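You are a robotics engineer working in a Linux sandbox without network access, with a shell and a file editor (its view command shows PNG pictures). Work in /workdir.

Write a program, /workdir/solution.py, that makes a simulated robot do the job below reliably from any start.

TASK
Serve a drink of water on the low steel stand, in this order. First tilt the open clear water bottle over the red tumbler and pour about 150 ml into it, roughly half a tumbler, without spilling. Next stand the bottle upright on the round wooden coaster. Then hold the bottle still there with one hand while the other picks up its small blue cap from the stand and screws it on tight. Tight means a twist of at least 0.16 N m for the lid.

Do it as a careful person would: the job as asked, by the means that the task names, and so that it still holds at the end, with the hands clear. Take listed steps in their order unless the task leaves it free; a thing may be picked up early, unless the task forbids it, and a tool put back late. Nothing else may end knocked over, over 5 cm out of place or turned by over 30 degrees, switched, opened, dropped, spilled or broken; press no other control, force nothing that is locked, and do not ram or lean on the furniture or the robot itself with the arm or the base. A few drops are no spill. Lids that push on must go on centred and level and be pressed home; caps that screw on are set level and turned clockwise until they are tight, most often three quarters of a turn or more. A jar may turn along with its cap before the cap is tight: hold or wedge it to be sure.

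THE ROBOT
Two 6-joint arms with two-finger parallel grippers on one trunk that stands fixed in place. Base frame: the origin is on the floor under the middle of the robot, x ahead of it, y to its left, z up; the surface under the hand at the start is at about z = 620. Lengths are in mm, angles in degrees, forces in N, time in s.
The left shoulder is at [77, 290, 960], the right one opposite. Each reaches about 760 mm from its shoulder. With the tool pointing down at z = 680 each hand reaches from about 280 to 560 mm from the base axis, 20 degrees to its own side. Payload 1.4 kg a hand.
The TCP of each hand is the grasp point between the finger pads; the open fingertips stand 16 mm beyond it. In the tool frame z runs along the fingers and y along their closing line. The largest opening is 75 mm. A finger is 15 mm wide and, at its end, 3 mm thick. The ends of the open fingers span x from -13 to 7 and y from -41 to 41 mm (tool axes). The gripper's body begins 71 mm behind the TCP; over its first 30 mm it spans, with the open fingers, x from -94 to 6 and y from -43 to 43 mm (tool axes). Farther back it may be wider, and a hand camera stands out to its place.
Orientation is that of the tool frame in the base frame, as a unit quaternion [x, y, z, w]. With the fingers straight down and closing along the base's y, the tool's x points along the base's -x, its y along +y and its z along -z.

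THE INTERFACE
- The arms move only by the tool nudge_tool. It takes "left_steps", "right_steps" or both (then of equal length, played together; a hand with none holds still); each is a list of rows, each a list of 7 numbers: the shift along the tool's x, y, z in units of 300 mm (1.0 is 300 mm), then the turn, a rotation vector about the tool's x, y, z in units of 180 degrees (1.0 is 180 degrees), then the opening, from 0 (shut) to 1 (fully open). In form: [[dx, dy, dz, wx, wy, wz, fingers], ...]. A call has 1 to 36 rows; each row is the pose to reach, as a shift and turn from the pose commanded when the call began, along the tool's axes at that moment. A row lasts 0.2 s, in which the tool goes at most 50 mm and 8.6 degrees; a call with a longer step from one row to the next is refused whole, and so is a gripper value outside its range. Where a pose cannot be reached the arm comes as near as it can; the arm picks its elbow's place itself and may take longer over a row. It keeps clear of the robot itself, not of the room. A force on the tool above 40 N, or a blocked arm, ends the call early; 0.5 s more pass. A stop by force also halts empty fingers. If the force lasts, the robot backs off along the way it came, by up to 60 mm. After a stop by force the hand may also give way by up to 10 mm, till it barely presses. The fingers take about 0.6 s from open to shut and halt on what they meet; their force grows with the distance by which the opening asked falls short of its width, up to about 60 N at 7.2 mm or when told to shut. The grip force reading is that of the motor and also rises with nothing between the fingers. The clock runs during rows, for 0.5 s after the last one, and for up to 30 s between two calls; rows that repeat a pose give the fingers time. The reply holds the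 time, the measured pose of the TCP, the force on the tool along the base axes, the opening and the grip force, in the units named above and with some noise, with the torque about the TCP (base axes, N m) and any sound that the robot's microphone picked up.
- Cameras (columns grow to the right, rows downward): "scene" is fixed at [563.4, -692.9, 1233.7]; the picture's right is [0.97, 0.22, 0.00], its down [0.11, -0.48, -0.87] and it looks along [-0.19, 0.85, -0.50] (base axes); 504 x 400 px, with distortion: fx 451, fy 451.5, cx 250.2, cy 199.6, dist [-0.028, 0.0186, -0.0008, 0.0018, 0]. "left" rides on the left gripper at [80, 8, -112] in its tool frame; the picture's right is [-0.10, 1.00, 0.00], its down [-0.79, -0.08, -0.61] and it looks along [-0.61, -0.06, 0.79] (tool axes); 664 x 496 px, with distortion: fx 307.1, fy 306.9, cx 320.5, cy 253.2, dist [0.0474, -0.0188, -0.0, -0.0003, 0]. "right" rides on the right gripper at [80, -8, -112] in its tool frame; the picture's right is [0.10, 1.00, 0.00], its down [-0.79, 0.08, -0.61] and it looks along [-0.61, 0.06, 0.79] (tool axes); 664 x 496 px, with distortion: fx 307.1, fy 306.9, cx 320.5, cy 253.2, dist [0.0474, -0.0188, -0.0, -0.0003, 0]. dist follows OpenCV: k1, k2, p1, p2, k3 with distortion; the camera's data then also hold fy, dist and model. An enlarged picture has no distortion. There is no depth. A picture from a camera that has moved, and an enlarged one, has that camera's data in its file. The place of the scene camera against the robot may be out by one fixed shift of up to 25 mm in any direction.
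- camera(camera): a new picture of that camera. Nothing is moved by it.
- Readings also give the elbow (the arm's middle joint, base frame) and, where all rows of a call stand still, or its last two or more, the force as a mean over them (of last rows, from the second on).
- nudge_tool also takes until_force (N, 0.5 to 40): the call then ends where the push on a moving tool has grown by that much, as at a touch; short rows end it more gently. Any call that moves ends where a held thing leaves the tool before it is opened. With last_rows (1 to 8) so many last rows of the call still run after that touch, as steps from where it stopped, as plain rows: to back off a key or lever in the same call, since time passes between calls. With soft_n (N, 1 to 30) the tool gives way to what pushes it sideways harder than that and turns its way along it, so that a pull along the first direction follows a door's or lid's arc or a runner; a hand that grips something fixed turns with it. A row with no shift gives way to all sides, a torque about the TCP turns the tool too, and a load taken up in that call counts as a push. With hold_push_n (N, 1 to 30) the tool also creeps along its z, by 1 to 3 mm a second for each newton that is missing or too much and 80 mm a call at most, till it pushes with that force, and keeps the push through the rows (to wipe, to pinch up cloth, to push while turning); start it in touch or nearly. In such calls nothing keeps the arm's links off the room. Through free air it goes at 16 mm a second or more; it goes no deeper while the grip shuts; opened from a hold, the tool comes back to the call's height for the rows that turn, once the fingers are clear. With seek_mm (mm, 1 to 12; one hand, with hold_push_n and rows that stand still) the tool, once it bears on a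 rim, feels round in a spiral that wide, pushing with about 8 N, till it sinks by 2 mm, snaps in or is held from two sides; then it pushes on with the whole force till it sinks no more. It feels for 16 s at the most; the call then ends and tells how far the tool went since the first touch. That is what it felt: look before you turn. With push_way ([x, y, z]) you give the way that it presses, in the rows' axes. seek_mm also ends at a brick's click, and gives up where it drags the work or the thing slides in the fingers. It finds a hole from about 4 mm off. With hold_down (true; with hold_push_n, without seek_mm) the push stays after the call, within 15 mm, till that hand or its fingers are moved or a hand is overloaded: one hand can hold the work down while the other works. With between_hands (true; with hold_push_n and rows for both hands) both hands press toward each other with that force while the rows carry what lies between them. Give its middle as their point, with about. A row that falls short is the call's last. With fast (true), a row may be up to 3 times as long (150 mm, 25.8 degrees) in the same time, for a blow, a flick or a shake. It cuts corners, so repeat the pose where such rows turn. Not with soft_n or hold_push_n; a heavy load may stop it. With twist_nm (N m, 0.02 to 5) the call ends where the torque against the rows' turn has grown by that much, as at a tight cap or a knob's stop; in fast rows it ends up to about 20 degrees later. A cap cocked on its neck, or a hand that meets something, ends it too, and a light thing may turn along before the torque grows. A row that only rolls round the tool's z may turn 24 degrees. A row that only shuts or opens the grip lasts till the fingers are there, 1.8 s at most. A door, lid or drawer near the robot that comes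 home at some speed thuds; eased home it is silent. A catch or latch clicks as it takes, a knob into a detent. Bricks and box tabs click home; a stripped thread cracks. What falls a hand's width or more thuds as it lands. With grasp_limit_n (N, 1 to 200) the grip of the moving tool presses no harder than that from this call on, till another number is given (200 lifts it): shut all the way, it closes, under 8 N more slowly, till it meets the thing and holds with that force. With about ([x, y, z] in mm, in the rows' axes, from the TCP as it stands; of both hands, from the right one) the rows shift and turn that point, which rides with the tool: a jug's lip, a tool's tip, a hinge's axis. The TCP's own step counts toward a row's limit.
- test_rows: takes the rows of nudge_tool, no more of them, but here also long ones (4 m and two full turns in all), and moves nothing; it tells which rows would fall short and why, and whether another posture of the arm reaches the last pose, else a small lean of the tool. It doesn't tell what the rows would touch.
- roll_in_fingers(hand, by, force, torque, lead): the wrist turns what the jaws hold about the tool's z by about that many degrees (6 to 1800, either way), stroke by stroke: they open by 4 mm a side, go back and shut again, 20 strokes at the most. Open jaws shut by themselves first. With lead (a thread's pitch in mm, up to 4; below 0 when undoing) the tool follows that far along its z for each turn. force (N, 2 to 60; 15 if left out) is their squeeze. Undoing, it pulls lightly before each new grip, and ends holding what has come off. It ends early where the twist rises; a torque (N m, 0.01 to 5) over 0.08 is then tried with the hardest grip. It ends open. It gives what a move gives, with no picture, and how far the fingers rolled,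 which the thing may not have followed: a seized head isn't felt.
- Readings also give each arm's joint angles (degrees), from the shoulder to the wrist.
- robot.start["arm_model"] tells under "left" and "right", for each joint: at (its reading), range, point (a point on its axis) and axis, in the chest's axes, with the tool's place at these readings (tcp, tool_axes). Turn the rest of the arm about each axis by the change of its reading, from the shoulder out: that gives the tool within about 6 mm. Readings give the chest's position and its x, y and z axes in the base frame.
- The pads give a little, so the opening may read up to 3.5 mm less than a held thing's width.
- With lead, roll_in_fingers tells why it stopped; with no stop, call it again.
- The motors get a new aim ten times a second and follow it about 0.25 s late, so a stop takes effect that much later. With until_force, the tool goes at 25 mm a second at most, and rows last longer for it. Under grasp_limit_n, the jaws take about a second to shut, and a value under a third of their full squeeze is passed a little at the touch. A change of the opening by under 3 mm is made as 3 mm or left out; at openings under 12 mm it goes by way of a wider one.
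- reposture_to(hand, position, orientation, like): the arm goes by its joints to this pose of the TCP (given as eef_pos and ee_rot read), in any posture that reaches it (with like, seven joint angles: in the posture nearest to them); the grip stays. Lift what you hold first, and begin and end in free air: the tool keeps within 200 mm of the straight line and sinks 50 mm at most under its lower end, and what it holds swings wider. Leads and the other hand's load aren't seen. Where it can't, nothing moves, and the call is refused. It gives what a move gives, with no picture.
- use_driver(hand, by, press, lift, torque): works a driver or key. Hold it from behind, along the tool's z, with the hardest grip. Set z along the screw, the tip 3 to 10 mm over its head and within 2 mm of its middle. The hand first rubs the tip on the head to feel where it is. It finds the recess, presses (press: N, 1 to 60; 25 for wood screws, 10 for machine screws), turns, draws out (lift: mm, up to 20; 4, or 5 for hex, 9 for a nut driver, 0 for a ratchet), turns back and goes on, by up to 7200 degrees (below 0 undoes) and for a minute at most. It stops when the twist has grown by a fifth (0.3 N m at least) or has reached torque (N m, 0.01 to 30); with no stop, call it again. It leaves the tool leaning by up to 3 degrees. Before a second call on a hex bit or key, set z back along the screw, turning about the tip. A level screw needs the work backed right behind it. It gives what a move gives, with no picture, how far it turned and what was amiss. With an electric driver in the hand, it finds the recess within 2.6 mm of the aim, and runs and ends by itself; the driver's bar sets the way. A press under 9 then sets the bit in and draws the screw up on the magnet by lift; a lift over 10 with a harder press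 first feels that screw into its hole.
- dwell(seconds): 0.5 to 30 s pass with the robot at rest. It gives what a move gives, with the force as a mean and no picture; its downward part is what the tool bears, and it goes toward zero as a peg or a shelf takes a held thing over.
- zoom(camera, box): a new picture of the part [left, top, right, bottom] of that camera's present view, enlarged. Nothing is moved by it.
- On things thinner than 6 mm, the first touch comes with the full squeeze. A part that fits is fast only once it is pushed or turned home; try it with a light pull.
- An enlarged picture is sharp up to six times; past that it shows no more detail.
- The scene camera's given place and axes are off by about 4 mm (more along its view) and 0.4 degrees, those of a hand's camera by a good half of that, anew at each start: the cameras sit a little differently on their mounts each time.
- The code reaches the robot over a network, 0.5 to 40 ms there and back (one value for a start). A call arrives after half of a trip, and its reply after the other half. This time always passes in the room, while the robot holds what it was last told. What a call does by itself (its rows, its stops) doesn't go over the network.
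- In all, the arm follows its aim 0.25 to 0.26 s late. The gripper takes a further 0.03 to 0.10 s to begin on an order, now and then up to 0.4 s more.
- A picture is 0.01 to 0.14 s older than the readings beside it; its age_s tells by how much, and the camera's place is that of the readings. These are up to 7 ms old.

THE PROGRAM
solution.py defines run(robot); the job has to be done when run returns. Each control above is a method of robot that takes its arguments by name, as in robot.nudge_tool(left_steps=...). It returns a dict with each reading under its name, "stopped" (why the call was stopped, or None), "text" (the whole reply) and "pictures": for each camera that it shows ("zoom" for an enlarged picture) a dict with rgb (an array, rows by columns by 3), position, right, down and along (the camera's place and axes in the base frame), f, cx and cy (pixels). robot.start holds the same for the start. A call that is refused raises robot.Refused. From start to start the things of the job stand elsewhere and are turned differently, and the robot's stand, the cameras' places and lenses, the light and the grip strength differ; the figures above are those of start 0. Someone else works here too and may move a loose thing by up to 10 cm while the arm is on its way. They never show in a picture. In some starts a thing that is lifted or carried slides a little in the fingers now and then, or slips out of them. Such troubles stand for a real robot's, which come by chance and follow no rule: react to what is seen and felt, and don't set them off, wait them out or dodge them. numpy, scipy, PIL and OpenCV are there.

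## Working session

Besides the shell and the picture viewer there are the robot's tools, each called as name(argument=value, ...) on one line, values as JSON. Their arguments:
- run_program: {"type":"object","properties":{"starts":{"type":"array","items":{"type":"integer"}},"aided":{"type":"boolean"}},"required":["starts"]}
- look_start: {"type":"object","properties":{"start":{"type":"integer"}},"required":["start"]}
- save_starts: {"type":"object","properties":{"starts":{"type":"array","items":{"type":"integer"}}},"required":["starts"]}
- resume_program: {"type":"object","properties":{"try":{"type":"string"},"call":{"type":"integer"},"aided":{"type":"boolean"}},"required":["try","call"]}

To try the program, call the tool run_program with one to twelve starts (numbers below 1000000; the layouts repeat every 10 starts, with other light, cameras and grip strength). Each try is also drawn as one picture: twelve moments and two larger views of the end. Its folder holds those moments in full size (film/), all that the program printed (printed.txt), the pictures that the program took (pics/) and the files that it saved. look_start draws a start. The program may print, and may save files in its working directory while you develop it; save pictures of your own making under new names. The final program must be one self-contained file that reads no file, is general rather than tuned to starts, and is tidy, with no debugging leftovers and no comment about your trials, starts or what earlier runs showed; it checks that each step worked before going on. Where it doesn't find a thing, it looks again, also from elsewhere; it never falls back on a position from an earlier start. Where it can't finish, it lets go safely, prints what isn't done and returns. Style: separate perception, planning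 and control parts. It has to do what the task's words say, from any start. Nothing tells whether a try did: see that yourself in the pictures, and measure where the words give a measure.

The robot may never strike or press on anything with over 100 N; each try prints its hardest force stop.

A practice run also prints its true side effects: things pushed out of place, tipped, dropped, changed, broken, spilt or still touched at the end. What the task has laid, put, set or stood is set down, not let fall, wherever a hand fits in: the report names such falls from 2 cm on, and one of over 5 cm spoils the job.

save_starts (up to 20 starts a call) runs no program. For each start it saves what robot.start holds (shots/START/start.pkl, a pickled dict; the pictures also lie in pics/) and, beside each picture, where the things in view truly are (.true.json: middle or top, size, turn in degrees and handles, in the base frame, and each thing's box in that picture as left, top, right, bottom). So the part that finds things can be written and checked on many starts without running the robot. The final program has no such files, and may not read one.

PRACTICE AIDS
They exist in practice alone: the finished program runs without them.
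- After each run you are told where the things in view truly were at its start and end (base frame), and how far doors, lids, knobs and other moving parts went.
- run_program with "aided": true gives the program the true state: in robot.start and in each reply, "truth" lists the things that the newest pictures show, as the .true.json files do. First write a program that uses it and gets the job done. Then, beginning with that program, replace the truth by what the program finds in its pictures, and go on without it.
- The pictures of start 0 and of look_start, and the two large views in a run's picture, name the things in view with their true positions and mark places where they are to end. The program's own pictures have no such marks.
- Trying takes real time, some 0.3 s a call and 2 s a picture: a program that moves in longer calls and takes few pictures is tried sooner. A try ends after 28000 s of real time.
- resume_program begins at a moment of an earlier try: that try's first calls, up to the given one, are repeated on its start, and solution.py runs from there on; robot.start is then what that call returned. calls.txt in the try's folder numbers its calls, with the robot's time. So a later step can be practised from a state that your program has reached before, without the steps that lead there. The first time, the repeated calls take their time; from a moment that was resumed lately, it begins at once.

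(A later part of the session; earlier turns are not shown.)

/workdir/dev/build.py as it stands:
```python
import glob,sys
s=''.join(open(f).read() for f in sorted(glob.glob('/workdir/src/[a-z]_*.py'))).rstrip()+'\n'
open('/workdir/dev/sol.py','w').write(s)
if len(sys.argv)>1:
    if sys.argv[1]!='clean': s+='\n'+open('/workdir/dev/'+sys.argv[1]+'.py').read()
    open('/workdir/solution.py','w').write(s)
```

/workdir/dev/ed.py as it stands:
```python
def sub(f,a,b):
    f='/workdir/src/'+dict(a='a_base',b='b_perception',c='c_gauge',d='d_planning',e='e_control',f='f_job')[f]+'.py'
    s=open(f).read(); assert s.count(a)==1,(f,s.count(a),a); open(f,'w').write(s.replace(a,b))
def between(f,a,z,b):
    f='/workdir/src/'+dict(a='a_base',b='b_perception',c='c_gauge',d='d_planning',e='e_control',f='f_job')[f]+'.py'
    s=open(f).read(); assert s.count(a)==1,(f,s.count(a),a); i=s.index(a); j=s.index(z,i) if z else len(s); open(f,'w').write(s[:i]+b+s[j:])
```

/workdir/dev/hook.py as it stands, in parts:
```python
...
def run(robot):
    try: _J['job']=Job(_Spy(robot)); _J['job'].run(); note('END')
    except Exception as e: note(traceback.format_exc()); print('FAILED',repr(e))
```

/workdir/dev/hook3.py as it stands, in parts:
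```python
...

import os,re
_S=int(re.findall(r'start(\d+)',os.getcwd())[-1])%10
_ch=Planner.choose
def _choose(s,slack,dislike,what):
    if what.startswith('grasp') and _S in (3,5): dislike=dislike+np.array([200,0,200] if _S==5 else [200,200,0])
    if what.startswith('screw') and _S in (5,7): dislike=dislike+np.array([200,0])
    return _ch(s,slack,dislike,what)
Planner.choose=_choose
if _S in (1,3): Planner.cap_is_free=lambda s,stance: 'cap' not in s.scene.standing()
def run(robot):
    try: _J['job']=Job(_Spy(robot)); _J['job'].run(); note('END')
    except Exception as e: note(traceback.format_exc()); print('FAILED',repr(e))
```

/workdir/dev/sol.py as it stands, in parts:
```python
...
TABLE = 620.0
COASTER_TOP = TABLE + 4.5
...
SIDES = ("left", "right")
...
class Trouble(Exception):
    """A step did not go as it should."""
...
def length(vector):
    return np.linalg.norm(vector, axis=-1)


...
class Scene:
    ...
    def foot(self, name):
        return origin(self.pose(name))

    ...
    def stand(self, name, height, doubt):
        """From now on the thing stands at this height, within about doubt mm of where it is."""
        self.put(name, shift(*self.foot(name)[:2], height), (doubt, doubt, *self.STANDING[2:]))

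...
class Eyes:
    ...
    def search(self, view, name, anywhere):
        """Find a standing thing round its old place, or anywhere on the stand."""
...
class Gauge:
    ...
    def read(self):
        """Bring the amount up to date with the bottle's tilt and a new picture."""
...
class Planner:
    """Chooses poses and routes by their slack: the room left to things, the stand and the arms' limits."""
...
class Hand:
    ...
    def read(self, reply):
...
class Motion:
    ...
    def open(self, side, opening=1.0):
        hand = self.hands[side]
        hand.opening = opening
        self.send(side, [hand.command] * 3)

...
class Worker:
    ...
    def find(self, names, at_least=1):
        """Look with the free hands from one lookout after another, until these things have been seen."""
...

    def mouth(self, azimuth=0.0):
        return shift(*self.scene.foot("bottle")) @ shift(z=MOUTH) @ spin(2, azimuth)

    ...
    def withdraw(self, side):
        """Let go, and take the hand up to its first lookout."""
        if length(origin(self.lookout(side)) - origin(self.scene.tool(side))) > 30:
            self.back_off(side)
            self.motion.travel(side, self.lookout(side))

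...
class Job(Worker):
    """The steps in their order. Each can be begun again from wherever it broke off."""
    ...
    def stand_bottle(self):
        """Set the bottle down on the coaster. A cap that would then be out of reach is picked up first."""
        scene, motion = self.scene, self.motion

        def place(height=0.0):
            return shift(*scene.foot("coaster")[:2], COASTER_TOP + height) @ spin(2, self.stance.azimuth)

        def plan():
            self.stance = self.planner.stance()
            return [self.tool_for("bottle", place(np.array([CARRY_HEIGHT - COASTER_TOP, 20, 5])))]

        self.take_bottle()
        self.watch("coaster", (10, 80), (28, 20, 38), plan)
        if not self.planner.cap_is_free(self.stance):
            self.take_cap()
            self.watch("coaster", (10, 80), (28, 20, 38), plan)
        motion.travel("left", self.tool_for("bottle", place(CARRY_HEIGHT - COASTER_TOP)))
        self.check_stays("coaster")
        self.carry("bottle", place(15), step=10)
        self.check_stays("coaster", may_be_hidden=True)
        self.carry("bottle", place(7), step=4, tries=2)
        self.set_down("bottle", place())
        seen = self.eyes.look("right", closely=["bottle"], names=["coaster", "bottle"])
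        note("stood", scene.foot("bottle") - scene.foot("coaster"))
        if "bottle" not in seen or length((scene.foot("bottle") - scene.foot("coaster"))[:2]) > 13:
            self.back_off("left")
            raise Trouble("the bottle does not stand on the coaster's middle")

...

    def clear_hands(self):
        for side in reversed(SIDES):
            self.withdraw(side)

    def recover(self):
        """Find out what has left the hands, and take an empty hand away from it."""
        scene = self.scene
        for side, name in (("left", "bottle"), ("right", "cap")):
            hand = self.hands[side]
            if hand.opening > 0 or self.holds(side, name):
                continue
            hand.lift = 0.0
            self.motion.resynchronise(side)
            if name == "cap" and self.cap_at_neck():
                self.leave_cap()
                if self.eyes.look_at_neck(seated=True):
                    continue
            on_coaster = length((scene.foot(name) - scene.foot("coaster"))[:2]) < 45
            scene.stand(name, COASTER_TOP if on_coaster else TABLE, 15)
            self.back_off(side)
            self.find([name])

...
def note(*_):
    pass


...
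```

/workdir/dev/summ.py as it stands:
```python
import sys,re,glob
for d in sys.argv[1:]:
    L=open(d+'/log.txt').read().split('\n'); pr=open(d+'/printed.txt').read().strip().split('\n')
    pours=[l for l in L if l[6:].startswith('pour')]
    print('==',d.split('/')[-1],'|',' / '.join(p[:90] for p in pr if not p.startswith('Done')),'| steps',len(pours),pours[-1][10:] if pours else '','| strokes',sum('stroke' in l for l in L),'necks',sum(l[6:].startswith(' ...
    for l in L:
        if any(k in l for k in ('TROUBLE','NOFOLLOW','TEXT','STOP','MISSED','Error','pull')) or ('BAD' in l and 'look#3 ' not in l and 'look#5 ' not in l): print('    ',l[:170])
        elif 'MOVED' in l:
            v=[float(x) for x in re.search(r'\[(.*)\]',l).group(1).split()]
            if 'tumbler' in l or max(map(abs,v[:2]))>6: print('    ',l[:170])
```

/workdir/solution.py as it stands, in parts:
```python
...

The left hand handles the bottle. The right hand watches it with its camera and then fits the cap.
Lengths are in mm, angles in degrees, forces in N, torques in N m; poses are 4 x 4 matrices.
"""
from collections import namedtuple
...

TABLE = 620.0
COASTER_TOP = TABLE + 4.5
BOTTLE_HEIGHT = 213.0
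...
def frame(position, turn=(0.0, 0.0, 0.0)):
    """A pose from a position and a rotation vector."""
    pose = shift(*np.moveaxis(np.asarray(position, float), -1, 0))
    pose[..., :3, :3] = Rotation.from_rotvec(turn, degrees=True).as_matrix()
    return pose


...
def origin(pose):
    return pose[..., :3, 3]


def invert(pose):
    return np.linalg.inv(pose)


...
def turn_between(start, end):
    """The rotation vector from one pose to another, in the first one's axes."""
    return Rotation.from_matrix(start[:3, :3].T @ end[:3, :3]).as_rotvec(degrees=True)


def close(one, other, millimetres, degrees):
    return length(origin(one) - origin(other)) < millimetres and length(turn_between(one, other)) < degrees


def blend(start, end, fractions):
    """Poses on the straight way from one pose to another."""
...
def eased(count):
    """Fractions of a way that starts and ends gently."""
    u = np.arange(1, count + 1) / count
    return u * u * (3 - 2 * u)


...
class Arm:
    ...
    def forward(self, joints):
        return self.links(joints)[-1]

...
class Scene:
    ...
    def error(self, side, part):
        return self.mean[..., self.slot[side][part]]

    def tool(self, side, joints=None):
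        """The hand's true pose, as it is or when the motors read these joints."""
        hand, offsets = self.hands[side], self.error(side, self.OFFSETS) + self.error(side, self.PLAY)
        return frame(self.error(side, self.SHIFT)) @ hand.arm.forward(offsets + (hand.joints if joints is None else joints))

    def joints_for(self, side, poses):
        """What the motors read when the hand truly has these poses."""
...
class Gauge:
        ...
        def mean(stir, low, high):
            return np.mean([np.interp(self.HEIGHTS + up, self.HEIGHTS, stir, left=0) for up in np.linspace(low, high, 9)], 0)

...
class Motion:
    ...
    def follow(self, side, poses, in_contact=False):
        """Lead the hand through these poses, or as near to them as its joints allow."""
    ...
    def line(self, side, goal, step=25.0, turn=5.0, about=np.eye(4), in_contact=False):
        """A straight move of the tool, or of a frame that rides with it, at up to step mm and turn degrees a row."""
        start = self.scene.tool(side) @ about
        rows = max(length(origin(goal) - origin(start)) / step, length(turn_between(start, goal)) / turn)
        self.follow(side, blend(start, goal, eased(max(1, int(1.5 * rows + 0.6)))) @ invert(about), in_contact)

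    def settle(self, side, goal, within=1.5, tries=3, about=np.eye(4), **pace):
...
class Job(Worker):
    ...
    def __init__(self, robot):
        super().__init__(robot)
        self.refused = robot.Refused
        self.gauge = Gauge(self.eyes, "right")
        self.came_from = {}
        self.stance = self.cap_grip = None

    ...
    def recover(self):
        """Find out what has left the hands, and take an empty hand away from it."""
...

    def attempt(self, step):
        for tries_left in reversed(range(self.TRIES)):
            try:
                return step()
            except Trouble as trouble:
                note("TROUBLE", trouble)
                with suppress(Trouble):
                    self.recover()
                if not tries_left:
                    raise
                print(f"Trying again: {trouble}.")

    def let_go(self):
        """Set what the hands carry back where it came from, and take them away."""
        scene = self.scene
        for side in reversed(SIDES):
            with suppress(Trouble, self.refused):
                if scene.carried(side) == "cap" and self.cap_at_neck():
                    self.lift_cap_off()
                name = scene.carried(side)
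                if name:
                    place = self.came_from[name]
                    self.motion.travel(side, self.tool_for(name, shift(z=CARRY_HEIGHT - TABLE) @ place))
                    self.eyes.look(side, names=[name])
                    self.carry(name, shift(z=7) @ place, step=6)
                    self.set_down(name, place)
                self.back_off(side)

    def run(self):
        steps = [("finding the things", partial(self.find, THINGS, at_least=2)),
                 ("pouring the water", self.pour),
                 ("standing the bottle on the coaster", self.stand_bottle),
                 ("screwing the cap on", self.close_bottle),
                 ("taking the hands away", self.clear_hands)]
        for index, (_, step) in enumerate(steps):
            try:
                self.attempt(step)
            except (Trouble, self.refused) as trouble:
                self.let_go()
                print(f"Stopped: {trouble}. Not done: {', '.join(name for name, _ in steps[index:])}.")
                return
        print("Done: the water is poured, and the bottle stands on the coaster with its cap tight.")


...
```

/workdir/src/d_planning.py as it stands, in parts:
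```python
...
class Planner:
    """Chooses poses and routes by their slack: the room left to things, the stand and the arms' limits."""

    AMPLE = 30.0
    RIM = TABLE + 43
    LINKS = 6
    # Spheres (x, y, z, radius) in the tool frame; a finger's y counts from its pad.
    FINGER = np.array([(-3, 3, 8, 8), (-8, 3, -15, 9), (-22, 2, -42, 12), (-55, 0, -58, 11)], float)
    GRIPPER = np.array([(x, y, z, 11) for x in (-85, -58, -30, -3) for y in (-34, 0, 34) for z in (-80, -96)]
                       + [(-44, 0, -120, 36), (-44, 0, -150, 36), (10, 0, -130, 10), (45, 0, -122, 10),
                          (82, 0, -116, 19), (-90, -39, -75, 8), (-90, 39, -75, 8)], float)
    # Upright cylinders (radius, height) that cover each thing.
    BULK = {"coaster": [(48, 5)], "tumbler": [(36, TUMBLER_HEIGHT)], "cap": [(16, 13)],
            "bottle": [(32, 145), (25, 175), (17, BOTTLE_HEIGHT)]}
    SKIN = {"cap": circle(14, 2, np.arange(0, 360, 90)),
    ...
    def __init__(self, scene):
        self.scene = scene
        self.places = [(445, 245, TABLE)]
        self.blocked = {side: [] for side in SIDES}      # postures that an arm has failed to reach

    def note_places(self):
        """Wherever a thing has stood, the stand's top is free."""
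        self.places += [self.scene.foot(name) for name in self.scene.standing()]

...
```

```bash
cd /workdir; python3 dev/summ.py runs/040_*; grep -h "plan \|FINAL\|stroke\|tight\|^ *[0-9]* neck" runs/040_start{3,5}/log.txt | cut -c1-130; grep -h FINAL runs/040_start1/log.txt; grep -h -B1 " pour " runs/040_start3/log.txt | grep look | cut -c1-80 | tail -4
```

```text
== 040_start1 | The tumbler holds about 145 ml. | steps 15  82.28 82.15 145.00 5.18 | strokes 5 necks 8   301 END
       178 pull [ 0.9  1.  14.8]
== 040_start3 | The tumbler holds about 146 ml. | steps 17  83.34 82.99 146.00 2.19 | strokes 5 necks 8   308 END
       191 pull [-0.2 -0.9 15.4]
== 040_start5 | The tumbler holds about 149 ml. | steps 16  82.42 82.43 149.00 5.93 | strokes 9 necks 12   330 END
       181 pull [ 0.4 -0.  15.8]
    8 plan grasp the bottle [25 2] rim10
   30 plan pour [448] tum17
   30 plan watch the tumbler [102] 
  110 FINAL 146.00 149.00 0.84
  110 plan set the bottle down [7 0] 
  110 plan watch the coaster [157] 
  116 plan pick up the cap [22 0] 
  133 plan set the bottle down [7 0] 
  133 plan watch the coaster [157] 
  165 plan screw the cap on [34 0] 
  188 neck [-2.5  1.   4.8] 0.03
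  211 neck [ 1.9  0.3 -5. ] 0.39
  217 stroke [0.08 0.02 0.08 0.16 0.11] [-0.5 -1.9 -1.2]
  217 neck [ 0.  -0.1 -5.6] 0.39
  231 stroke [0.11 0.11 0.12 0.08 0.12] [-0.6 -0.1 -0.6]
  231 neck [-0.  -0.1 -6.1] 0.79
  245 stroke [0.04 0.08 0.08 0.14 0.10] [-0.4 -0.3 -0.5]
  245 neck [ 0.  -0.  -6.6] 0.45
  260 stroke [0.05 0.13 0.09 0.12 0.11] [-0.9 -0.2 -0.5]
  260 neck [ 0.  -0.2 -7.2] 0.58
  274 stroke [0.09 0.11 0.09 0.11 0.19] [-1.1  0.6 -0.7]
  274 neck [-0.  -0.2 -7.8] 0.73
  286 tight [0.26 0.35 0.86]
  286 neck [ 0.   0.1 -8. ] 1.13
    8 plan grasp the bottle [29 1] jt16
   31 plan pour [374] tum16
   31 plan watch the tumbler [78] 
  114 FINAL 149.00 153.00 4.41
  114 plan set the bottle down [10 0] 
  114 plan watch the coaster [97] 
  138 plan pick up the cap [24 0] 
  154 plan screw the cap on [31 1] arm19
  178 neck [-2.6  0.7  3.7] 0.29
  201 neck [ 2.6 -0.1 -4.9] 0.56
  205 stroke [0.16 0.08 0.11] [-1.9  0.4 -1.4]
  205 neck [-0.  -0.2 -5.4] 0.14
  217 stroke [0.16 0.12 0.11] [-0.8  1.2 -0.2]
  217 neck [-0.  -0.1 -5.7] 0.37
  228 stroke [0.14 0.11 0.11] [-1.   1.4 -0.2]
  228 neck [ 0.  -0.1 -5.9] 0.18
  243 stroke [0.09 0.07 0.13] [-0.6  0.4 -0.9]
  243 neck [-0.  -0.1 -6.3] 0.07
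  255 stroke [0.13 0.09 0.08] [-1.3  0.8 -1. ]
  255 neck [-0.  -0.2 -6.6] 0.18
  267 stroke [0.08 0.11 0.14] [0.2 0.2 0.1]
  267 neck [-0.  -0.1 -7. ] 0.26
  277 stroke [0.07 0.17 0.14] [-0.1  0.3 -0.1]
  277 neck [-0.  -0.  -7.3] 0.57
  288 stroke [0.04 0.12 0.11] [-1.4  1.7  0.1]
  288 neck [-0.  -0.4 -7.6] 0.11
  300 stroke [0.07 0.21 0.36] [-1.6  1.6 -0.5]
  300 neck [-0.  -0.1 -7.9] 0.11
  309 tight [0.35 0.63]
  309 neck [ 0.  -0.3 -8. ] 0.32
  104 FINAL 145.00 143.00 2.82
   92   look#125 l bot[0 1 0]81/82 miss: [-0.2 -1.8 -4.3] [ 0. -0.] 
   95   look#129 l bot[1 2 2]82/83 miss: [-0.2 -1.8 -4.3] [ 0. -0.] 
   98   look#133 l bot[1 1 1]83/83 miss: [-0.2 -1.8 -4.3] [ 0. -0.] 
  100   look#137 l bot[1 1 1]82/83 miss: [-0.2 -1.8 -4.3] [ 0. -0.] 
```

```bash
cd /workdir; for d in runs/03[789]_* runs/040_*; do echo "$(basename $d): $(awk '/ stroke /{exit} /^ *[0-9]+ neck /{$1="";$2="";printf "%s |",$0}' $d/log.txt)"; done | cut -c1-150; grep -B6 -A8 -m1 "^ *[0-9]* neck " runs/040_start3/log.txt | cut -c1-120;  grep -B6 -A8 -m1 "^ *[0-9]* neck " runs/040_start5/log.txt | cut -c1-120
```

```text
037_start21:   [ 0.3 0.1 -5. ] 0.38 |
037_start22:   [ 0.7 -0.1 -5. ] 0.99 |
037_start23:   [ 1.7 0. -4.8] 0.78 |
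037_start24:   [ 0.6 -0. -4.9] 0.55 |
037_start25:   [ 2. -0. -4.8] 0.77 |
037_start26:   [-0.5 -0.3 -5.1] 0.50 |
037_start27:   [-2. -0.5 -5.3] 0.99 |
037_start28:   [-0.2 0.2 -5. ] 0.43 |
037_start29:   [-2.3 2.2 3.9] 0.38 |  [-1.3 0.1 -5.1] 0.30 |
037_start30:   [-1.6 1.5 3.2] 0.38 |  [ 0.7 0.1 -4.9] 0.66 |
038_start31:   [ 0.2 0.3 -5. ] 0.21 |
038_start32:   [ 0.2 -0. -5.1] 0.87 |
038_start33:   [ 1.1 0.1 -4.8] 0.71 |
038_start34:   [ 1.3 0.2 -4.8] 0.50 |
038_start35:   [ 2.3 0. -4.8] 0.80 |
038_start36:   [ 1.5 -0.2 -4.9] 0.73 |
039_start0:   [-0.5 2.1 3. ] 0.89 |  [ 0.3 0.4 -5. ] 0.01 |
039_start1:   [ 1.2 0.3 -4.9] 0.56 |
039_start2: 
039_start3:   [-0.7 1.4 3.3] 0.42 |  [ 2.2 0.1 -5. ] 0.29 |
039_start4:   [ 1.5 -0.2 -4.9] 0.59 |
039_start5:   [-1.7 0.7 3.5] 0.09 |  [ 2.3 -0.1 -4.9] 0.28 |
040_start1:   [-0.9 1.4 2.7] 0.36 |  [ 1.7 0.2 -4.9] 0.44 |
040_start3:   [-2.5 1. 4.8] 0.03 |  [ 1.9 0.3 -5. ] 0.39 |
040_start5:   [-2.6 0.7 3.7] 0.29 |  [ 2.6 -0.1 -4.9] 0.56 |
  163 shut left 58.80
  165 plan screw the cap on [34 0] 
  169   look#193 r bot[-1  3 -1] miss: [3.7 0.9 0.7] [0.1 0.2] 
  169    at neck#194 bot[-1  3 -1] cap[-1  3 -1]0/1
  172    at neck#198 bot[-1  5 -1] cap[-1  2 -2]0/0
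  188    at neck#204 bot[-1  4 -3] cap[ 0  0 -1]1/0
  188 neck [-2.5  1.   4.8] 0.03
  191 pull [-0.2 -0.9 15.4]
  191   look#209 r bot[-2  4 -2] miss: [3.7 0.9 0.7] [0.1 0.1] 
  191    at neck#210 bot[-2  4 -2] cap[ 0  0 -1]1/0
  195    at neck#214 bot[-3  3 -1] cap[-1  2 -1]1/0
  205 MOVED bottle [3. 2. 0.] tilt 1
  205 MOVED coaster [2. 1. 0.] tilt 0
  211    at neck#220 bot[-3  3 -1] cap[-2  3 -2]1/0
  211 neck [ 1.9  0.3 -5. ] 0.39
  154 plan screw the cap on [31 1] arm19
  160   look#198 r bot[4 5 0] miss: [4.1 1.8 1.1] [0.1 0.2] 
  160    at neck#199 bot[4 5 0] cap[ 4  3 -1]1/1
  163    at neck#203 bot[4 5 2] cap[4 3 0]1/0
  173 MOVED bottle [1. 1. 1.] tilt 0
  178    at neck#208 bot[5 3 1] cap[ 5  1 -1]0/0
  178 neck [-2.6  0.7  3.7] 0.29
  181 pull [ 0.4 -0.  15.8]
  182   look#213 r bot[5 3 1] miss: [4.  1.8 1.1] [0.2 0.1] 
  182    at neck#214 bot[5 2 1] cap[5 0 0]0/0
  184    at neck#218 bot[5 2 1] cap[5 0 0]0/0
  201    at neck#224 bot[4 3 0] cap[4 1 0]0/1
  201 neck [ 2.6 -0.1 -4.9] 0.56
  205 stroke [0.16 0.08 0.11] [-1.9  0.4 -1.4]
  205    at neck#228 bot[3 2 0] cap[ 3  2 -2]0/0
```

```bash
cd /workdir/dev; python3 - <<'E'
from ed import *
sub('f','''        if "bottle" not in seen or length((scene.foot("bottle") - scene.foot("coaster"))[:2]) > 13:
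''','''        if "bottle" not in seen or self.off_coaster("bottle") > 13:
''')
sub('f','''    def mouth(self, azimuth=0.0):''','''    def off_coaster(self, name):
        return length((self.scene.foot(name) - self.scene.foot("coaster"))[:2])

    def mouth(self, azimuth=0.0):''')
sub('f','''            on_coaster = length((scene.foot(name) - scene.foot("coaster"))[:2]) < 45
            scene.stand(name, COASTER_TOP if on_coaster else TABLE, 15)
''','''            scene.stand(name, COASTER_TOP if self.off_coaster(name) < 45 else TABLE, 15)
''')
sub('f','''    def clear_hands(self):
        for side in reversed(SIDES):
            self.withdraw(side)
''','''    def clear_hands(self):
        """Take both hands away, and see from there that the bottle still stands on the coaster."""
        for side in reversed(SIDES):
            self.withdraw(side)
        self.find(["bottle"])
        if self.off_coaster("bottle") > 25:
            raise Trouble("the bottle has left the coaster")
''')
open('build.py','w').write('''import glob,sys,re
s=''.join(open(f).read() for f in sorted(glob.glob('/workdir/src/[a-z]_*.py'))).rstrip()+'\\n'
open('/workdir/dev/sol.py','w').write(s)
if len(sys.argv)>1:
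    if sys.argv[1]!='clean': s+='\\n'+open('/workdir/dev/'+sys.argv[1]+'.py').read()
    else: s=re.sub(r'(?m)^ +note\\(.*\\n','',s).replace('def note(*_):\\n    pass\\n\\n\\n',''); assert not re.search(r'\\bnote\\(',s)
    compile(s,'solution.py','exec'); open('/workdir/solution.py','w').write(s)
''')
E
python3 build.py clean; awk 'length>120{print FILENAME":"FNR": "$0}' ../src/*.py | grep -v "note("; python3 - <<'E'
import ast,re
s=open('/workdir/solution.py').read(); t=ast.parse(s)
names=set()
for n in ast.walk(t):
    if isinstance(n,(ast.FunctionDef,ast.ClassDef)): names.add(n.name)
    if isinstance(n,ast.Name) and isinstance(n.ctx,ast.Store): names.add(n.id)
    if isinstance(n,ast.Attribute) and isinstance(n.ctx,ast.Store): names.add(n.attr)
    if isinstance(n,ast.alias): names.add(n.asname or n.name)
    if isinstance(n,ast.arg): names.add(n.arg)
print([n for n in names if len(re.findall(r'\b'+n+r'\b',s))<2], len(s.split('\n')))
E
```

```text
../src/b_perception.py:209:         return frame(self.error(side, self.SHIFT)) @ hand.arm.forward(offsets + (hand.joints if joints is None else joints))
../src/c_gauge.py:73:             return np.mean([np.interp(self.HEIGHTS + up, self.HEIGHTS, stir, left=0) for up in np.linspace(low, high, 9)], 0)
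../src/e_control.py:80:             count = 1 + int(max(length(origin(b) - origin(a)) / self.ROW_MM, length(turn_between(a, b)) / self.ROW_DEGREES))
[] 1702
```

```bash
cd /workdir/dev; python3 - <<'E'
from ed import *
sub('b','''        hand, offsets = self.hands[side], self.error(side, self.OFFSETS) + self.error(side, self.PLAY)
        return frame(self.error(side, self.SHIFT)) @ hand.arm.forward(offsets + (hand.joints if joints is None else joints))
''','''        hand, offsets = self.hands[side], self.error(side, self.OFFSETS) + self.error(side, self.PLAY)
        joints = hand.joints if joints is None else joints
        return frame(self.error(side, self.SHIFT)) @ hand.arm.forward(joints + offsets)
''')
sub('c','''            return np.mean([np.interp(self.HEIGHTS + up, self.HEIGHTS, stir, left=0) for up in np.linspace(low, high, 9)], 0)
''','''            return np.interp(self.HEIGHTS + np.linspace(low, high, 9)[:, None], self.HEIGHTS, stir, left=0).mean(0)
''')
sub('e','''            count = 1 + int(max(length(origin(b) - origin(a)) / self.ROW_MM, length(turn_between(a, b)) / self.ROW_DEGREES))
''','''            count = 1 + int(rows_between(a, b, self.ROW_MM, self.ROW_DEGREES))
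''')
sub('e','''        rows = max(length(origin(goal) - origin(start)) / step, length(turn_between(start, goal)) / turn)
        self.follow(side, blend(start, goal, eased(max(1, int(1.5 * rows + 0.6)))) @ invert(about), in_contact)
''','''        rows = max(1, int(1.5 * steps_between(start, goal, step, turn) + 0.6))
        self.follow(side, blend(start, goal, eased(rows)) @ invert(about), in_contact)
''')
sub('e','rows_between','steps_between')
sub('a','''def close(one, other, millimetres, degrees):
    return length(origin(one) - origin(other)) < millimetres and length(turn_between(one, other)) < degrees
''','''def steps_between(start, end, millimetres, degrees):
    """How many steps of this size lead from one pose to another."""
    return max(length(origin(end) - origin(start)) / millimetres, length(turn_between(start, end)) / degrees)


def close(one, other, millimetres, degrees):
    return steps_between(one, other, millimetres, degrees) < 1
''')
sub('a','''The left hand handles the bottle. The right hand watches it with its camera and then fits the cap.
''','''The left hand handles the bottle. The right hand watches it with its camera and then fits the cap.
The parts: geometry, perception (Scene, Eyes, Gauge), planning (Planner), control (Hand, Motion), and the job.
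''')
sub('a','''TABLE = 620.0
COASTER_TOP''','''TABLE = 620.0       # the stand's top
COASTER_TOP''')
sub('d','''    AMPLE = 30.0
    RIM = TABLE + 43
    LINKS = 6
''','''    AMPLE = 30.0                        # more room than this is no better
    RIM = TABLE + 43                    # the top of the stand's raised rim
    BEFORE_SHOULDER = (445, 245, TABLE)     # the stand reaches at least this near and this far left
    LINKS = 6                           # spheres along the forearm
''')
sub('d','self.places = [(445, 245, TABLE)]','self.places = [self.BEFORE_SHOULDER]')
sub('f','''        self.refused = robot.Refused
''','''        self.setbacks = (Trouble, robot.Refused)
''')
between('f','''    def attempt(self, step):''','''    def let_go(self):''','''    def attempt(self, step):
        """Do a step, and begin it again after a setback."""
        for tries_left in reversed(range(self.TRIES)):
            try:
                return step()
            except self.setbacks as setback:
                note("TROUBLE", setback)
                with suppress(*self.setbacks):
                    self.recover()
                if not tries_left:
                    raise
                print(f"Trying again: {setback}.")

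''')
sub('f','with suppress(Trouble, self.refused):','with suppress(*self.setbacks):')
sub('f','''            except (Trouble, self.refused) as trouble:
                self.let_go()
                print(f"Stopped: {trouble}. Not done''','''            except Exception as cause:
                self.let_go()
                print(f"Stopped: {cause}. Not done''')
E
sed -i 's/BEFORE_SHOULDER = (445, 245, TABLE)     # the stand reaches at least this near and this far left/WORK_AREA = (445, 245, TABLE)       # the top reaches at least this near and this far left/; s/self.BEFORE_SHOULDER/self.WORK_AREA/' ../src/d_planning.py; sed -i 's/note_places/remember_places/' ../src/*.py t_plan.py; python3 build.py clean; awk 'length>120{print FNR": "$0}' ../solution.py; sed -n '/^# Planning/,/^# Control/p' ../solution.py | sed -n 1,60p; sed -n '/^# The job/,$p' ../solution.py | sed -n 1,260p
```

```text
# Planning
# ======================================================================================

CARRY_HEIGHT = TABLE + 60       # of the bottle's foot, over the stand's raised rim
STEEPEST = 87.0                 # the tilt at which even a full bottle does not quite fill the tumbler
STROKES = np.array([50.0, 30])  # one turn of the wrist on the cap; the short one is for want of room
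AZIMUTHS = np.arange(-150.0, 151.0, 7.5)

# Where the left hand sets the bottle down, the way it faces there, and its grip while the cap goes on.
Stance = namedtuple("Stance", "place azimuth grip")


def bottle_grip(pitch, height):
    """The tool round the bottle, in the bottle's frame (x is the way the hand comes)."""
    return shift(x=-3, z=height) @ aimed(pitch)


def bottle_approach(grip):
    """The poses by which the open hand comes round the bottle, beginning above its height."""
    behind, heights, pitches = np.transpose([(100, 260, 60), (90, 200, 47), (75, 160, 37), (58, 128, 27)])
    return np.concatenate([shift(x=-behind, z=heights) @ aimed(pitches), grip @ shift(z=[-25, 0])])


def cap_grip(pitch):
    """The tool round the cap with its fingertips on the stand, in the cap's frame."""
    return shift(x=-4, z=16) @ aimed(pitch)


def pouring(direction, twist, drop, tumbler, tilt):
    """The bottle tilted toward direction. Its lip comes to drop mm over the tumbler before any water can."""
    t = np.radians(tilt)
    lip = np.maximum(TABLE + TUMBLER_HEIGHT + drop, CARRY_HEIGHT - 2 + BOTTLE_HEIGHT * np.cos(t) + 20 * np.sin(t))
    short = np.interp(tilt, (0, 44), (95, 3))
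    return (shift(tumbler[0], tumbler[1], lip) @ spin(2, direction) @ shift(x=-short) @ spin(1, tilt)
            @ shift(x=-12, z=-BOTTLE_HEIGHT) @ spin(2, twist))


class Planner:
    """Chooses poses and routes by their slack: the room left to things, the stand and the arms' limits."""

    AMPLE = 30.0                        # more room than this is no better
    RIM = TABLE + 43                    # the top of the stand's raised rim
    WORK_AREA = (445, 245, TABLE)       # the top reaches at least this near and this far left
    LINKS = 6                           # spheres along the forearm
    # Spheres (x, y, z, radius) in the tool frame; a finger's y counts from its pad.
    FINGER = np.array([(-3, 3, 8, 8), (-8, 3, -15, 9), (-22, 2, -42, 12), (-55, 0, -58, 11)], float)
    GRIPPER = np.array([(x, y, z, 11) for x in (-85, -58, -30, -3) for y in (-34, 0, 34) for z in (-80, -96)]
                       + [(-44, 0, -120, 36), (-44, 0, -150, 36), (10, 0, -130, 10), (45, 0, -122, 10),
                          (82, 0, -116, 19), (-90, -39, -75, 8), (-90, 39, -75, 8)], float)
    # Upright cylinders (radius, height) that cover each thing.
    BULK = {"coaster": [(48, 5)], "tumbler": [(36, TUMBLER_HEIGHT)], "cap": [(16, 13)],
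            "bottle": [(32, 145), (25, 175), (17, BOTTLE_HEIGHT)]}
    SKIN = {"cap": circle(14, 2, np.arange(0, 360, 90)),
            "bottle": np.vstack([circle(r, z, np.arange(0, 360, 36)) for r, z in
                                 [(31, 2), (31, 45), (31, 90), (31, 135), (22, 165), (16, 195), (12, 211)]])}

    def __init__(self, scene):
        self.scene = scene
        self.places = [self.WORK_AREA]
        self.blocked = {side: [] for side in SIDES}      # postures that an arm has failed to reach
# The job
# ======================================================================================

class Worker:
    """What every step needs: finding things, and taking, carrying and leaving them."""

    LOOKOUTS = [
        ("right", shift(380, -200, 960) @ spin(2, 35) @ aimed(65)),
        ("left", shift(380, 230, 960) @ spin(2, -25) @ aimed(62)),
        ("right", shift(340, -120, 900) @ spin(2, 60) @ aimed(55)),
        ("left", shift(400, 230, 930) @ spin(2, 10) @ aimed(55)),
        ("right", shift(430, -220, 930) @ spin(2, 0) @ aimed(72)),
        ("left", shift(330, 200, 990) @ spin(2, -10) @ aimed(85)),
        ("right", shift(520, -180, 920) @ spin(2, 70) @ aimed(60)),
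    ]
    # The squeeze that each thing is held with, and the least and the most that the opening then reads.
    GRIPS = {"bottle": (55, 52, 68), "cap": (28, 27, 35)}

    def __init__(self, robot):
        self.hands = {side: Hand(side, robot.start) for side in SIDES}
        self.scene = Scene(self.hands)
        self.eyes = Eyes(robot, self.scene)
        self.planner = Planner(self.scene)
        self.motion = Motion(robot, self.scene, self.planner)

    def find(self, names, at_least=1):
        """Look with the free hands from one lookout after another, until these things have been seen."""
        missing, looks = set(names), 0
        for side, pose in self.LOOKOUTS:
            if self.hands[side].opening == 0 and (side == "left" or self.cap_at_neck()):
                continue
            with suppress(Trouble):
                self.motion.travel(side, pose)
            missing -= self.eyes.look(side, anywhere=missing)
            looks += 1
            if not missing and looks >= at_least:
                self.planner.remember_places()
                return
        raise Trouble(f"the {' and the '.join(sorted(missing))} cannot be found")

    def reach(self, side, name, plan):
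        """Bring the open hand to a thing through the planned stages, looking before each; gives the last pose."""
        scene, motion = self.scene, self.motion
        for _ in range(6):
            stages, foot = plan(), scene.foot(name)
            passed = [shift(*foot) @ stages[0]]
            motion.travel(side, passed[0])
            for index in range(1, len(stages)):
                lost = name not in self.eyes.look(side, closely=[name]) or length(scene.foot(name) - foot) > 30
                ahead = shift(*scene.foot(name)) @ stages[index - 1:]
                astray = index > 1 and length(origin(ahead[0]) - origin(scene.tool(side))) > 15
                if lost or astray or self.planner.slack(side, ahead[1:], [name]).min() < -3:
                    break
                passed.append(ahead[1])
                motion.settle(side, passed[-1], step=15)
            else:
                return passed[-1]
            for pose in reversed(passed[:-1]):
                if self.planner.slack(side, pose[None]).min() < 0:
                    break
                motion.line(side, pose, step=15)
            if lost:
                self.find([name])
        raise Trouble(f"the {side} hand cannot get to the {name}")

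    def off_coaster(self, name):
        return length((self.scene.foot(name) - self.scene.foot("coaster"))[:2])

    def mouth(self, azimuth=0.0):
        return shift(*self.scene.foot("bottle")) @ shift(z=MOUTH) @ spin(2, azimuth)

    def cap_at_neck(self):
        return length(self.scene.foot("cap") - origin(self.mouth())) < 20

    def holds(self, side, name):
        _, least, most = self.GRIPS[name]
        return self.hands[side].opening == 0 and least < self.hands[side].width < most

    def check_holds(self, side, name):
        if not self.holds(side, name):
            raise Trouble(f"the {name} is not between the fingers")

    def grasp(self, side, name):
        self.motion.shut(side, self.GRIPS[name][0])
        self.check_holds(side, name)

    def tool_for(self, name, pose):
        return pose @ invert(self.scene.local(name))

    def carry(self, name, pose, **how):
        """Bring a carried thing straight to a pose."""
        self.motion.settle(self.scene.holder[name], pose, about=self.scene.local(name), **how)
        self.check_holds(self.scene.holder[name], name)

    def back_off(self, side):
        """Open a hand and take it back and up, clear of what was between its fingers."""
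        self.motion.bear(side, 0)
        self.motion.open(side)
        self.motion.line(side, self.planner.way_out(side), step=12)

    def lookout(self, side):
        return next(pose for looking, pose in self.LOOKOUTS if looking == side)

    def withdraw(self, side):
        """Let go, and take the hand up to its first lookout."""
        if length(origin(self.lookout(side)) - origin(self.scene.tool(side))) > 30:
            self.back_off(side)
            self.motion.travel(side, self.lookout(side))

    def watch(self, name, heights, elevations, plan):
        """Place the right camera to see a thing, clear of the left hand's poses that plan gives last."""
        for _ in range(4):
            planned, foot = plan(), self.scene.foot(name)
            self.motion.travel("right", self.planner.viewpoint(name, heights, elevations, planned[-1]))
            if name not in self.eyes.look("right", closely=[name]):
                self.find([name])
            elif length(self.scene.foot(name) - foot) < 25:
                return planned
        raise Trouble(f"the {name} cannot be kept in view")

    def check_stays(self, name, may_be_hidden=False):
        """Look with both hands at the carried bottle and at the thing it is brought to."""
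        self.check_holds("left", "bottle")
        foot, names = self.scene.foot(name), [name, "bottle"]
        seen = self.eyes.look("left", names=names[::-1]) | self.eyes.look("right", closely=names, names=names)
        if not (name in seen or may_be_hidden) or length(self.scene.foot(name) - foot) > 20:
            raise Trouble(f"the {name} is not where it was")

    def bring_bottle(self, pose, name):
        """Carry the bottle to a pose by a thing in short legs, looking after each that the thing has stayed."""
        for stop in self.planner.route("left", self.tool_for("bottle", pose)):
            start = self.scene.tool("left")
            legs = 1 + int(length(origin(stop) - origin(start)) / 90)
            for end in blend(start, stop, np.linspace(0, 1, legs + 1)[1:]):
                self.motion.line("left", end, step=20)
                self.check_stays(name, may_be_hidden=True)


class Job(Worker):
    """The steps in their order. Each can be begun again from wherever it broke off."""

    TRIES = 5
    FULL_WEIGHT_N = 5.0
    LEAST_ML = SERVING_ML - 15
    SEATED, SCREWED_DOWN = 4.3, 6.8         # how far the cap's edge is below the mouth
    TIGHT_NM = 0.36                         # more twist than the cap takes while it runs free

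    def __init__(self, robot):
        super().__init__(robot)
        self.setbacks = (Trouble, robot.Refused)
        self.gauge = Gauge(self.eyes, "right")
        self.came_from = {}
        self.stance = self.cap_grip = None

    # ---- the bottle ----

    def take_bottle(self):
        """Have the bottle in the left hand, at carrying height."""
        scene, motion, hand = self.scene, self.motion, self.hands["left"]
        if not scene.carried("left"):
            motion.open("left")
            self.reach("left", "bottle", self.planner.bottle_stages)
            self.grasp("left", "bottle")
            scene.attach("bottle", "left")
            self.came_from["bottle"] = scene.pose("bottle")
            self.eyes.look("left", names=["bottle"])
            hand.lift_at = transform(scene.local("bottle"), [(0, 0, 88)])[0]
            motion.bear("left", self.FULL_WEIGHT_N - self.gauge.amount / 100, shift(z=1) @ scene.tool("left"))
        above = shift(*scene.foot("bottle")[:2]) @ spin(2, bearing(scene.tool("left")[:3, 2]))
        for height in (TABLE + 20, CARRY_HEIGHT):
            if scene.foot("bottle")[2] < height - 10:
                self.carry("bottle", shift(z=height) @ above, tries=1, step=10)
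                self.eyes.look("left", names=["bottle"])

    def pour(self):
        """Tilt the bottle by small portions until the gauge shows the serving, and bring it upright again."""
        scene, motion, gauge = self.scene, self.motion, self.gauge

        def tilt_to(end, degrees_a_row):
            nonlocal tilt
            tilts = tilt + (end - tilt) * eased(max(2, int(1.5 * abs(end - tilt) / degrees_a_row)))
            motion.follow("left", self.tool_for("bottle", bottle_at(scene.foot("tumbler"), tilts)))
            tilt = end

        if gauge.amount >= self.LEAST_ML:
            return
        self.take_bottle()
        bottle_at, _ = self.watch("tumbler", (60, 30, 170), (18, 13, 24), self.planner.pour)
        tilt = 0.0
        self.bring_bottle(bottle_at(scene.foot("tumbler"), tilt), "tumbler")
        try:
            for stage in (22, 44, 52):
                tilt_to(stage, 3)
                self.check_stays("tumbler")
            gauge.begin()
            while gauge.amount < SERVING_ML - 5 and tilt < STEEPEST:
                portion = np.clip(SERVING_ML + 5 - gauge.amount - gauge.to_come, 3, 12)
                tilt_to(tilt_that_keeps(kept_in_bottle(tilt) - portion), 0.6)
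                motion.wait(1)
                self.eyes.look("left", names=["bottle"])
                gauge.read()
                self.hands["left"].lift = self.FULL_WEIGHT_N - gauge.amount / 100
        finally:
            if self.holds("left", "bottle") and tilt > 44:
                tilt_to(44, 3)
        tilt_to(0, 3)
        if gauge.amount < self.LEAST_ML:
            raise Trouble(f"the bottle gives only {gauge.amount:.0f} ml")
        print(f"The tumbler holds about {gauge.amount:.0f} ml.")

    def stand_bottle(self):
        """Set the bottle down on the coaster. A cap that would then be out of reach is picked up first."""
        scene, motion = self.scene, self.motion

        def place(height=0.0):
            return shift(*scene.foot("coaster")[:2], COASTER_TOP + height) @ spin(2, self.stance.azimuth)

        def plan():
            self.stance = self.planner.stance()
            return [self.tool_for("bottle", place(np.array([CARRY_HEIGHT - COASTER_TOP, 20, 5])))]

        self.take_bottle()
        self.watch("coaster", (10, 80), (28, 20, 38), plan)
        if not self.planner.cap_is_free(self.stance):
            self.take_cap()
            self.watch("coaster", (10, 80), (28, 20, 38), plan)
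        motion.travel("left", self.tool_for("bottle", place(CARRY_HEIGHT - COASTER_TOP)))
        self.check_stays("coaster")
        self.carry("bottle", place(15), step=10)
        self.check_stays("coaster", may_be_hidden=True)
        self.carry("bottle", place(7), step=4, tries=2)
        self.set_down("bottle", place())
        seen = self.eyes.look("right", closely=["bottle"], names=["coaster", "bottle"])
        if "bottle" not in seen or self.off_coaster("bottle") > 13:
            self.back_off("left")
            raise Trouble("the bottle does not stand on the coaster's middle")

    def hold_bottle(self):
        """Hold the standing bottle and press it down lightly."""
        if self.holds("left", "bottle"):
            return
        stages = spin(2, self.stance.azimuth) @ bottle_approach(self.stance.grip)
        if length((self.scene.foot("bottle") - origin(self.scene.tool("left")))[:2]) > 25:
            if not self.cap_at_neck():
                self.motion.travel("right", self.lookout("right"))
            self.reach("left", "bottle", lambda: stages)
        self.eyes.look("left", names=["bottle"])
        self.motion.settle("left", shift(*self.scene.foot("bottle")) @ stages[-1], step=6, turn=2)
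        self.grasp("left", "bottle")
        self.hands["left"].lift_at = np.zeros(3)
        self.motion.bear("left", -8)

    def set_down(self, name, place):
        """Lower a thing the last bit, let what it stands on take its weight, and open the fingers."""
        side, tool = self.scene.holder[name], self.tool_for(name, place)
        self.motion.line(side, tool, step=4, in_contact=True)
        self.motion.bear(side, 0, tool)
        self.scene.stand(name, origin(place)[2], 4)
        self.motion.open(side)
```

```bash
cd /workdir; sed -n '/# ---- the cap ----/,$p' solution.py; sed -n '/^def kept_in_bottle/,/^class Gauge/p' solution.py | head -3; grep -n "^# =\|^# [A-Z][a-z]*$\|^class \|^# The job" solution.py
```

```text
    # ---- the cap ----

    def take_cap(self):
        """Pick the cap up from the stand. The left hand keeps its hold unless it is in the way."""
        scene, motion, plan = self.scene, self.motion, partial(self.planner.cap_stages, self.stance)
        motion.open("right", 0.7)
        try:
            above = self.reach("right", "cap", plan)
        except Trouble:
            if scene.carried("left"):
                raise
            self.withdraw("left")
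            above = self.reach("right", "cap", plan)
        for depth in (8, 13, 17):
            motion.line("right", shift(z=-depth) @ above, in_contact=True)
        self.grasp("right", "cap")
        scene.attach("cap", "right")
        self.came_from["cap"], self.cap_grip = scene.pose("cap"), cap_grip(lean(above) - 90)
        motion.line("right", shift(z=35) @ above, step=12)
        self.check_holds("right", "cap")

    def cap_depth(self, seated):
        """How far a picture shows the cap down over the mouth; 0 unless it is centred on the neck."""
        offset = self.eyes.look_at_neck(seated) or self.eyes.look_at_neck(seated)
        return -offset.up if offset and abs(offset.aside) < 2 and abs(offset.nearer) < 7 else 0.0

    def lift_cap_off(self):
        """Pull gently on the held cap; gives whether it came free. One that the thread holds is left on."""
        self.motion.bear("right", 0)
        start = self.scene.tool("right")
        self.motion.line("right", shift(z=16) @ start, step=5, in_contact=True)
        if self.scene.tool("right")[2, 3] > start[2, 3] + 7:
            return True
        self.motion.line("right", start, step=5, in_contact=True)
        self.leave_cap()
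        return False

    def seat_cap(self, azimuth):
        """Hook the cap's near edge over the neck, push it across with a wiggle, and bring it level."""
        scene, motion, hand = self.scene, self.motion, self.hands["right"]

        def cap_at(ahead, aside, up, tilt):
            return mouth @ shift(ahead, aside, up) @ spin(1, -np.asarray(tilt, float))

        def ramp(rows, start, end):
            return np.interp(range(rows), (start[0], end[0]), (start[1], end[1]))

        def wiggle(width, rows, fading):
            return np.sin(np.arange(rows) * np.pi / 4) * ramp(rows, (rows - 1 - fading, width), (rows - 1, 0))

        for farther in (0, 0, 3, -3, 5, -5):
            if self.cap_at_neck() and not self.lift_cap_off():
                return
            motion.travel("right", self.tool_for("cap", shift(z=25) @ self.mouth(azimuth)))
            self.eyes.look("right", closely=["bottle"], names=["bottle"])
            self.eyes.look_at_neck()
            self.carry("cap", shift(z=10) @ self.mouth(azimuth), within=1.0, step=8)
            if not self.eyes.look_at_neck():
                continue
            mouth, hand.lift_at = self.mouth(azimuth) @ shift(x=farther), origin(scene.local("cap"))
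            self.carry("cap", cap_at(-3, 0, 5, 7), tries=2)
            motion.line("right", cap_at(-3, 0, -2, 7), step=3, about=scene.local("cap"), in_contact=True)
            hand.lift = -1.5
            across = cap_at(ramp(36, (0, -3), (16, 5)), wiggle(4, 36, 12), -2, 7)
            level = cap_at(ramp(24, (16, 5), (23, 2)), wiggle(2, 24, 8), -3, ramp(24, (0, 7), (14, 0)))
            for poses in (across, level):
                motion.follow("right", self.tool_for("cap", poses), in_contact=True)
            if self.cap_depth(seated=False) > self.SEATED:
                return
        raise Trouble("the cap does not go on the neck")

    def leave_cap(self):
        """Open the fingers round the cap, which stays on the neck."""
        self.motion.bear("right", 0)
        self.scene.put("cap", shift(*self.scene.foot("cap")), (2, 2, 2, 1, 1))
        self.motion.open("right", 0.56)

    def grip_cap_again(self, azimuth):
        """Swing the open fingers back round the cap, centre them by sight, and shut them."""
        scene, motion, to_cap = self.scene, self.motion, invert(spin(2, azimuth) @ self.cap_grip)
        for _ in range(4):
            motion.settle("right", shift(*scene.foot("cap")), tries=2, about=to_cap)
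            seen = self.eyes.look_at_neck(seated=True)
            off = scene.foot("cap") - origin(scene.tool("right") @ to_cap)
            if seen and length(off) < 2:
                break
        self.grasp("right", "cap")
        scene.attach("cap", "right")

    def turn_cap(self, start, end, free_twists):
        """One clockwise stroke; gives whether the twist rose over that of the strokes before."""
        hand, centre, twists = self.hands["right"], self.scene.foot("cap"), []
        hand.lift = -2
        for step, azimuth in enumerate(np.arange(start - 10, end - 1, -10)):
            self.motion.line("right", shift(*centre) @ spin(2, azimuth), about=self.scene.local("cap"), in_contact=True)
            twists.append(hand.twist)
            if hand.twist - np.median([earlier[step] for earlier in free_twists] or [0.1]) > self.TIGHT_NM:
                return True
        free_twists.append(twists)
        return False

    def unscrew_cap(self, start, end):
        """Turn the held cap back until it comes off."""
        for _ in range(int(400 / (start - end))):
            pose = shift(*self.scene.foot("cap")) @ spin(2, start)
            self.motion.line("right", pose, about=self.scene.local("cap"), in_contact=True)
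            if self.lift_cap_off():
                return
            self.grip_cap_again(end)
        raise Trouble("the cap is jammed")

    def close_bottle(self):
        """Put the cap on and turn it, stroke by stroke, until it resists and is seen to be down."""
        scene = self.scene
        if not scene.carried("right") and not self.cap_at_neck():
            self.hold_bottle()
            self.take_cap()
        self.hold_bottle()
        (start, end), free_twists = self.planner.stroke(self.cap_grip), []
        for _ in range(int(800 / (start - end))):
            if scene.carried("right"):
                self.seat_cap(start)
            if not scene.carried("right"):
                self.grip_cap_again(start)
            resisted, depth = self.turn_cap(start, end, free_twists), self.cap_depth(seated=True)
            if resisted and depth < self.SCREWED_DOWN:
                self.unscrew_cap(start, end)
            elif depth > self.SEATED:
                self.leave_cap()
                if resisted:
                    return
        raise Trouble("the cap does not get tight")

    # ---- the whole ----

    def clear_hands(self):
        """Take both hands away, and see from there that the bottle still stands on the coaster."""
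        for side in reversed(SIDES):
            self.withdraw(side)
        self.find(["bottle"])
        if self.off_coaster("bottle") > 25:
            raise Trouble("the bottle has left the coaster")

    def recover(self):
        """Find out what has left the hands, and take an empty hand away from it."""
        scene = self.scene
        for side, name in (("left", "bottle"), ("right", "cap")):
            hand = self.hands[side]
            if hand.opening > 0 or self.holds(side, name):
                continue
            hand.lift = 0.0
            self.motion.resynchronise(side)
            if name == "cap" and self.cap_at_neck():
                self.leave_cap()
                if self.eyes.look_at_neck(seated=True):
                    continue
            scene.stand(name, COASTER_TOP if self.off_coaster(name) < 45 else TABLE, 15)
            self.back_off(side)
            self.find([name])

    def attempt(self, step):
        """Do a step, and begin it again after a setback."""
        for tries_left in reversed(range(self.TRIES)):
            try:
                return step()
            except self.setbacks as setback:
                with suppress(*self.setbacks):
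                    self.recover()
                if not tries_left:
                    raise
                print(f"Trying again: {setback}.")

    def let_go(self):
        """Set what the hands carry back where it came from, and take them away."""
        scene = self.scene
        for side in reversed(SIDES):
            with suppress(*self.setbacks):
                if scene.carried(side) == "cap" and self.cap_at_neck():
                    self.lift_cap_off()
                name = scene.carried(side)
                if name:
                    place = self.came_from[name]
                    self.motion.travel(side, self.tool_for(name, shift(z=CARRY_HEIGHT - TABLE) @ place))
                    self.eyes.look(side, names=[name])
                    self.carry(name, shift(z=7) @ place, step=6)
                    self.set_down(name, place)
                self.back_off(side)

    def run(self):
        steps = [("finding the things", partial(self.find, THINGS, at_least=2)),
                 ("pouring the water", self.pour),
                 ("standing the bottle on the coaster", self.stand_bottle),
                 ("screwing the cap on", self.close_bottle),
                 ("taking the hands away", self.clear_hands)]
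        for index, (_, step) in enumerate(steps):
            try:
                self.attempt(step)
            except Exception as cause:
                self.let_go()
                print(f"Stopped: {cause}. Not done: {', '.join(name for name, _ in steps[index:])}.")
                return
        print("Done: the water is poured, and the bottle stands on the coaster with its cap tight.")


def run(robot):
    Job(robot).run()
def kept_in_bottle(tilt):
    """The millilitres that stay below the bottle's lip at this tilt."""
    heights = np.arange(2.5, BOTTLE_HEIGHT)
30:class Trouble(Exception):
34:# ======================================================================================
36:# ======================================================================================
137:class Arm:
203:# ======================================================================================
204:# Perception
205:# ======================================================================================
235:class View:
378:class Scene:
517:class Eyes:
728:class Gauge:
806:# ======================================================================================
807:# Planning
808:# ======================================================================================
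844:class Planner:
1091:# ======================================================================================
1092:# Control
1093:# ======================================================================================
1095:class Hand:
1148:class Motion:
1244:# ======================================================================================
1245:# The job
1246:# ======================================================================================
1248:class Worker:
1383:class Job(Worker):
```

```bash
cd /workdir/dev; python3 - <<'E'
s=open('hook.py').read()
extra='''
import os,re
_S=int(re.findall(r'start(\\d+)',os.getcwd())[-1])%10
if _S==9:
    _cd=Job.cap_depth; _tc=Job.turn_cap
    def _turn(s,*a):
        r=_tc(s,*a); _J['tight']=_J.get('tight',0)+r; _J['now']=r; return r
    Job.turn_cap=_turn
    Job.cap_depth=lambda s,seated: 0.0 if _J.pop('now',0) and _J['tight']==1 else _cd(s,seated)
if _S==8:
    def _fail(s): raise Trouble('practice')
    Planner.stance=_fail
if _S==7:
    def _fail(s,*a): raise Trouble('practice')
    Job.seat_cap=_fail
'''
open('hook4.py','w').write(s.replace("def run(robot):",extra+"def run(robot):"))
E
python3 build.py hook4
```

```text
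(no output)
```

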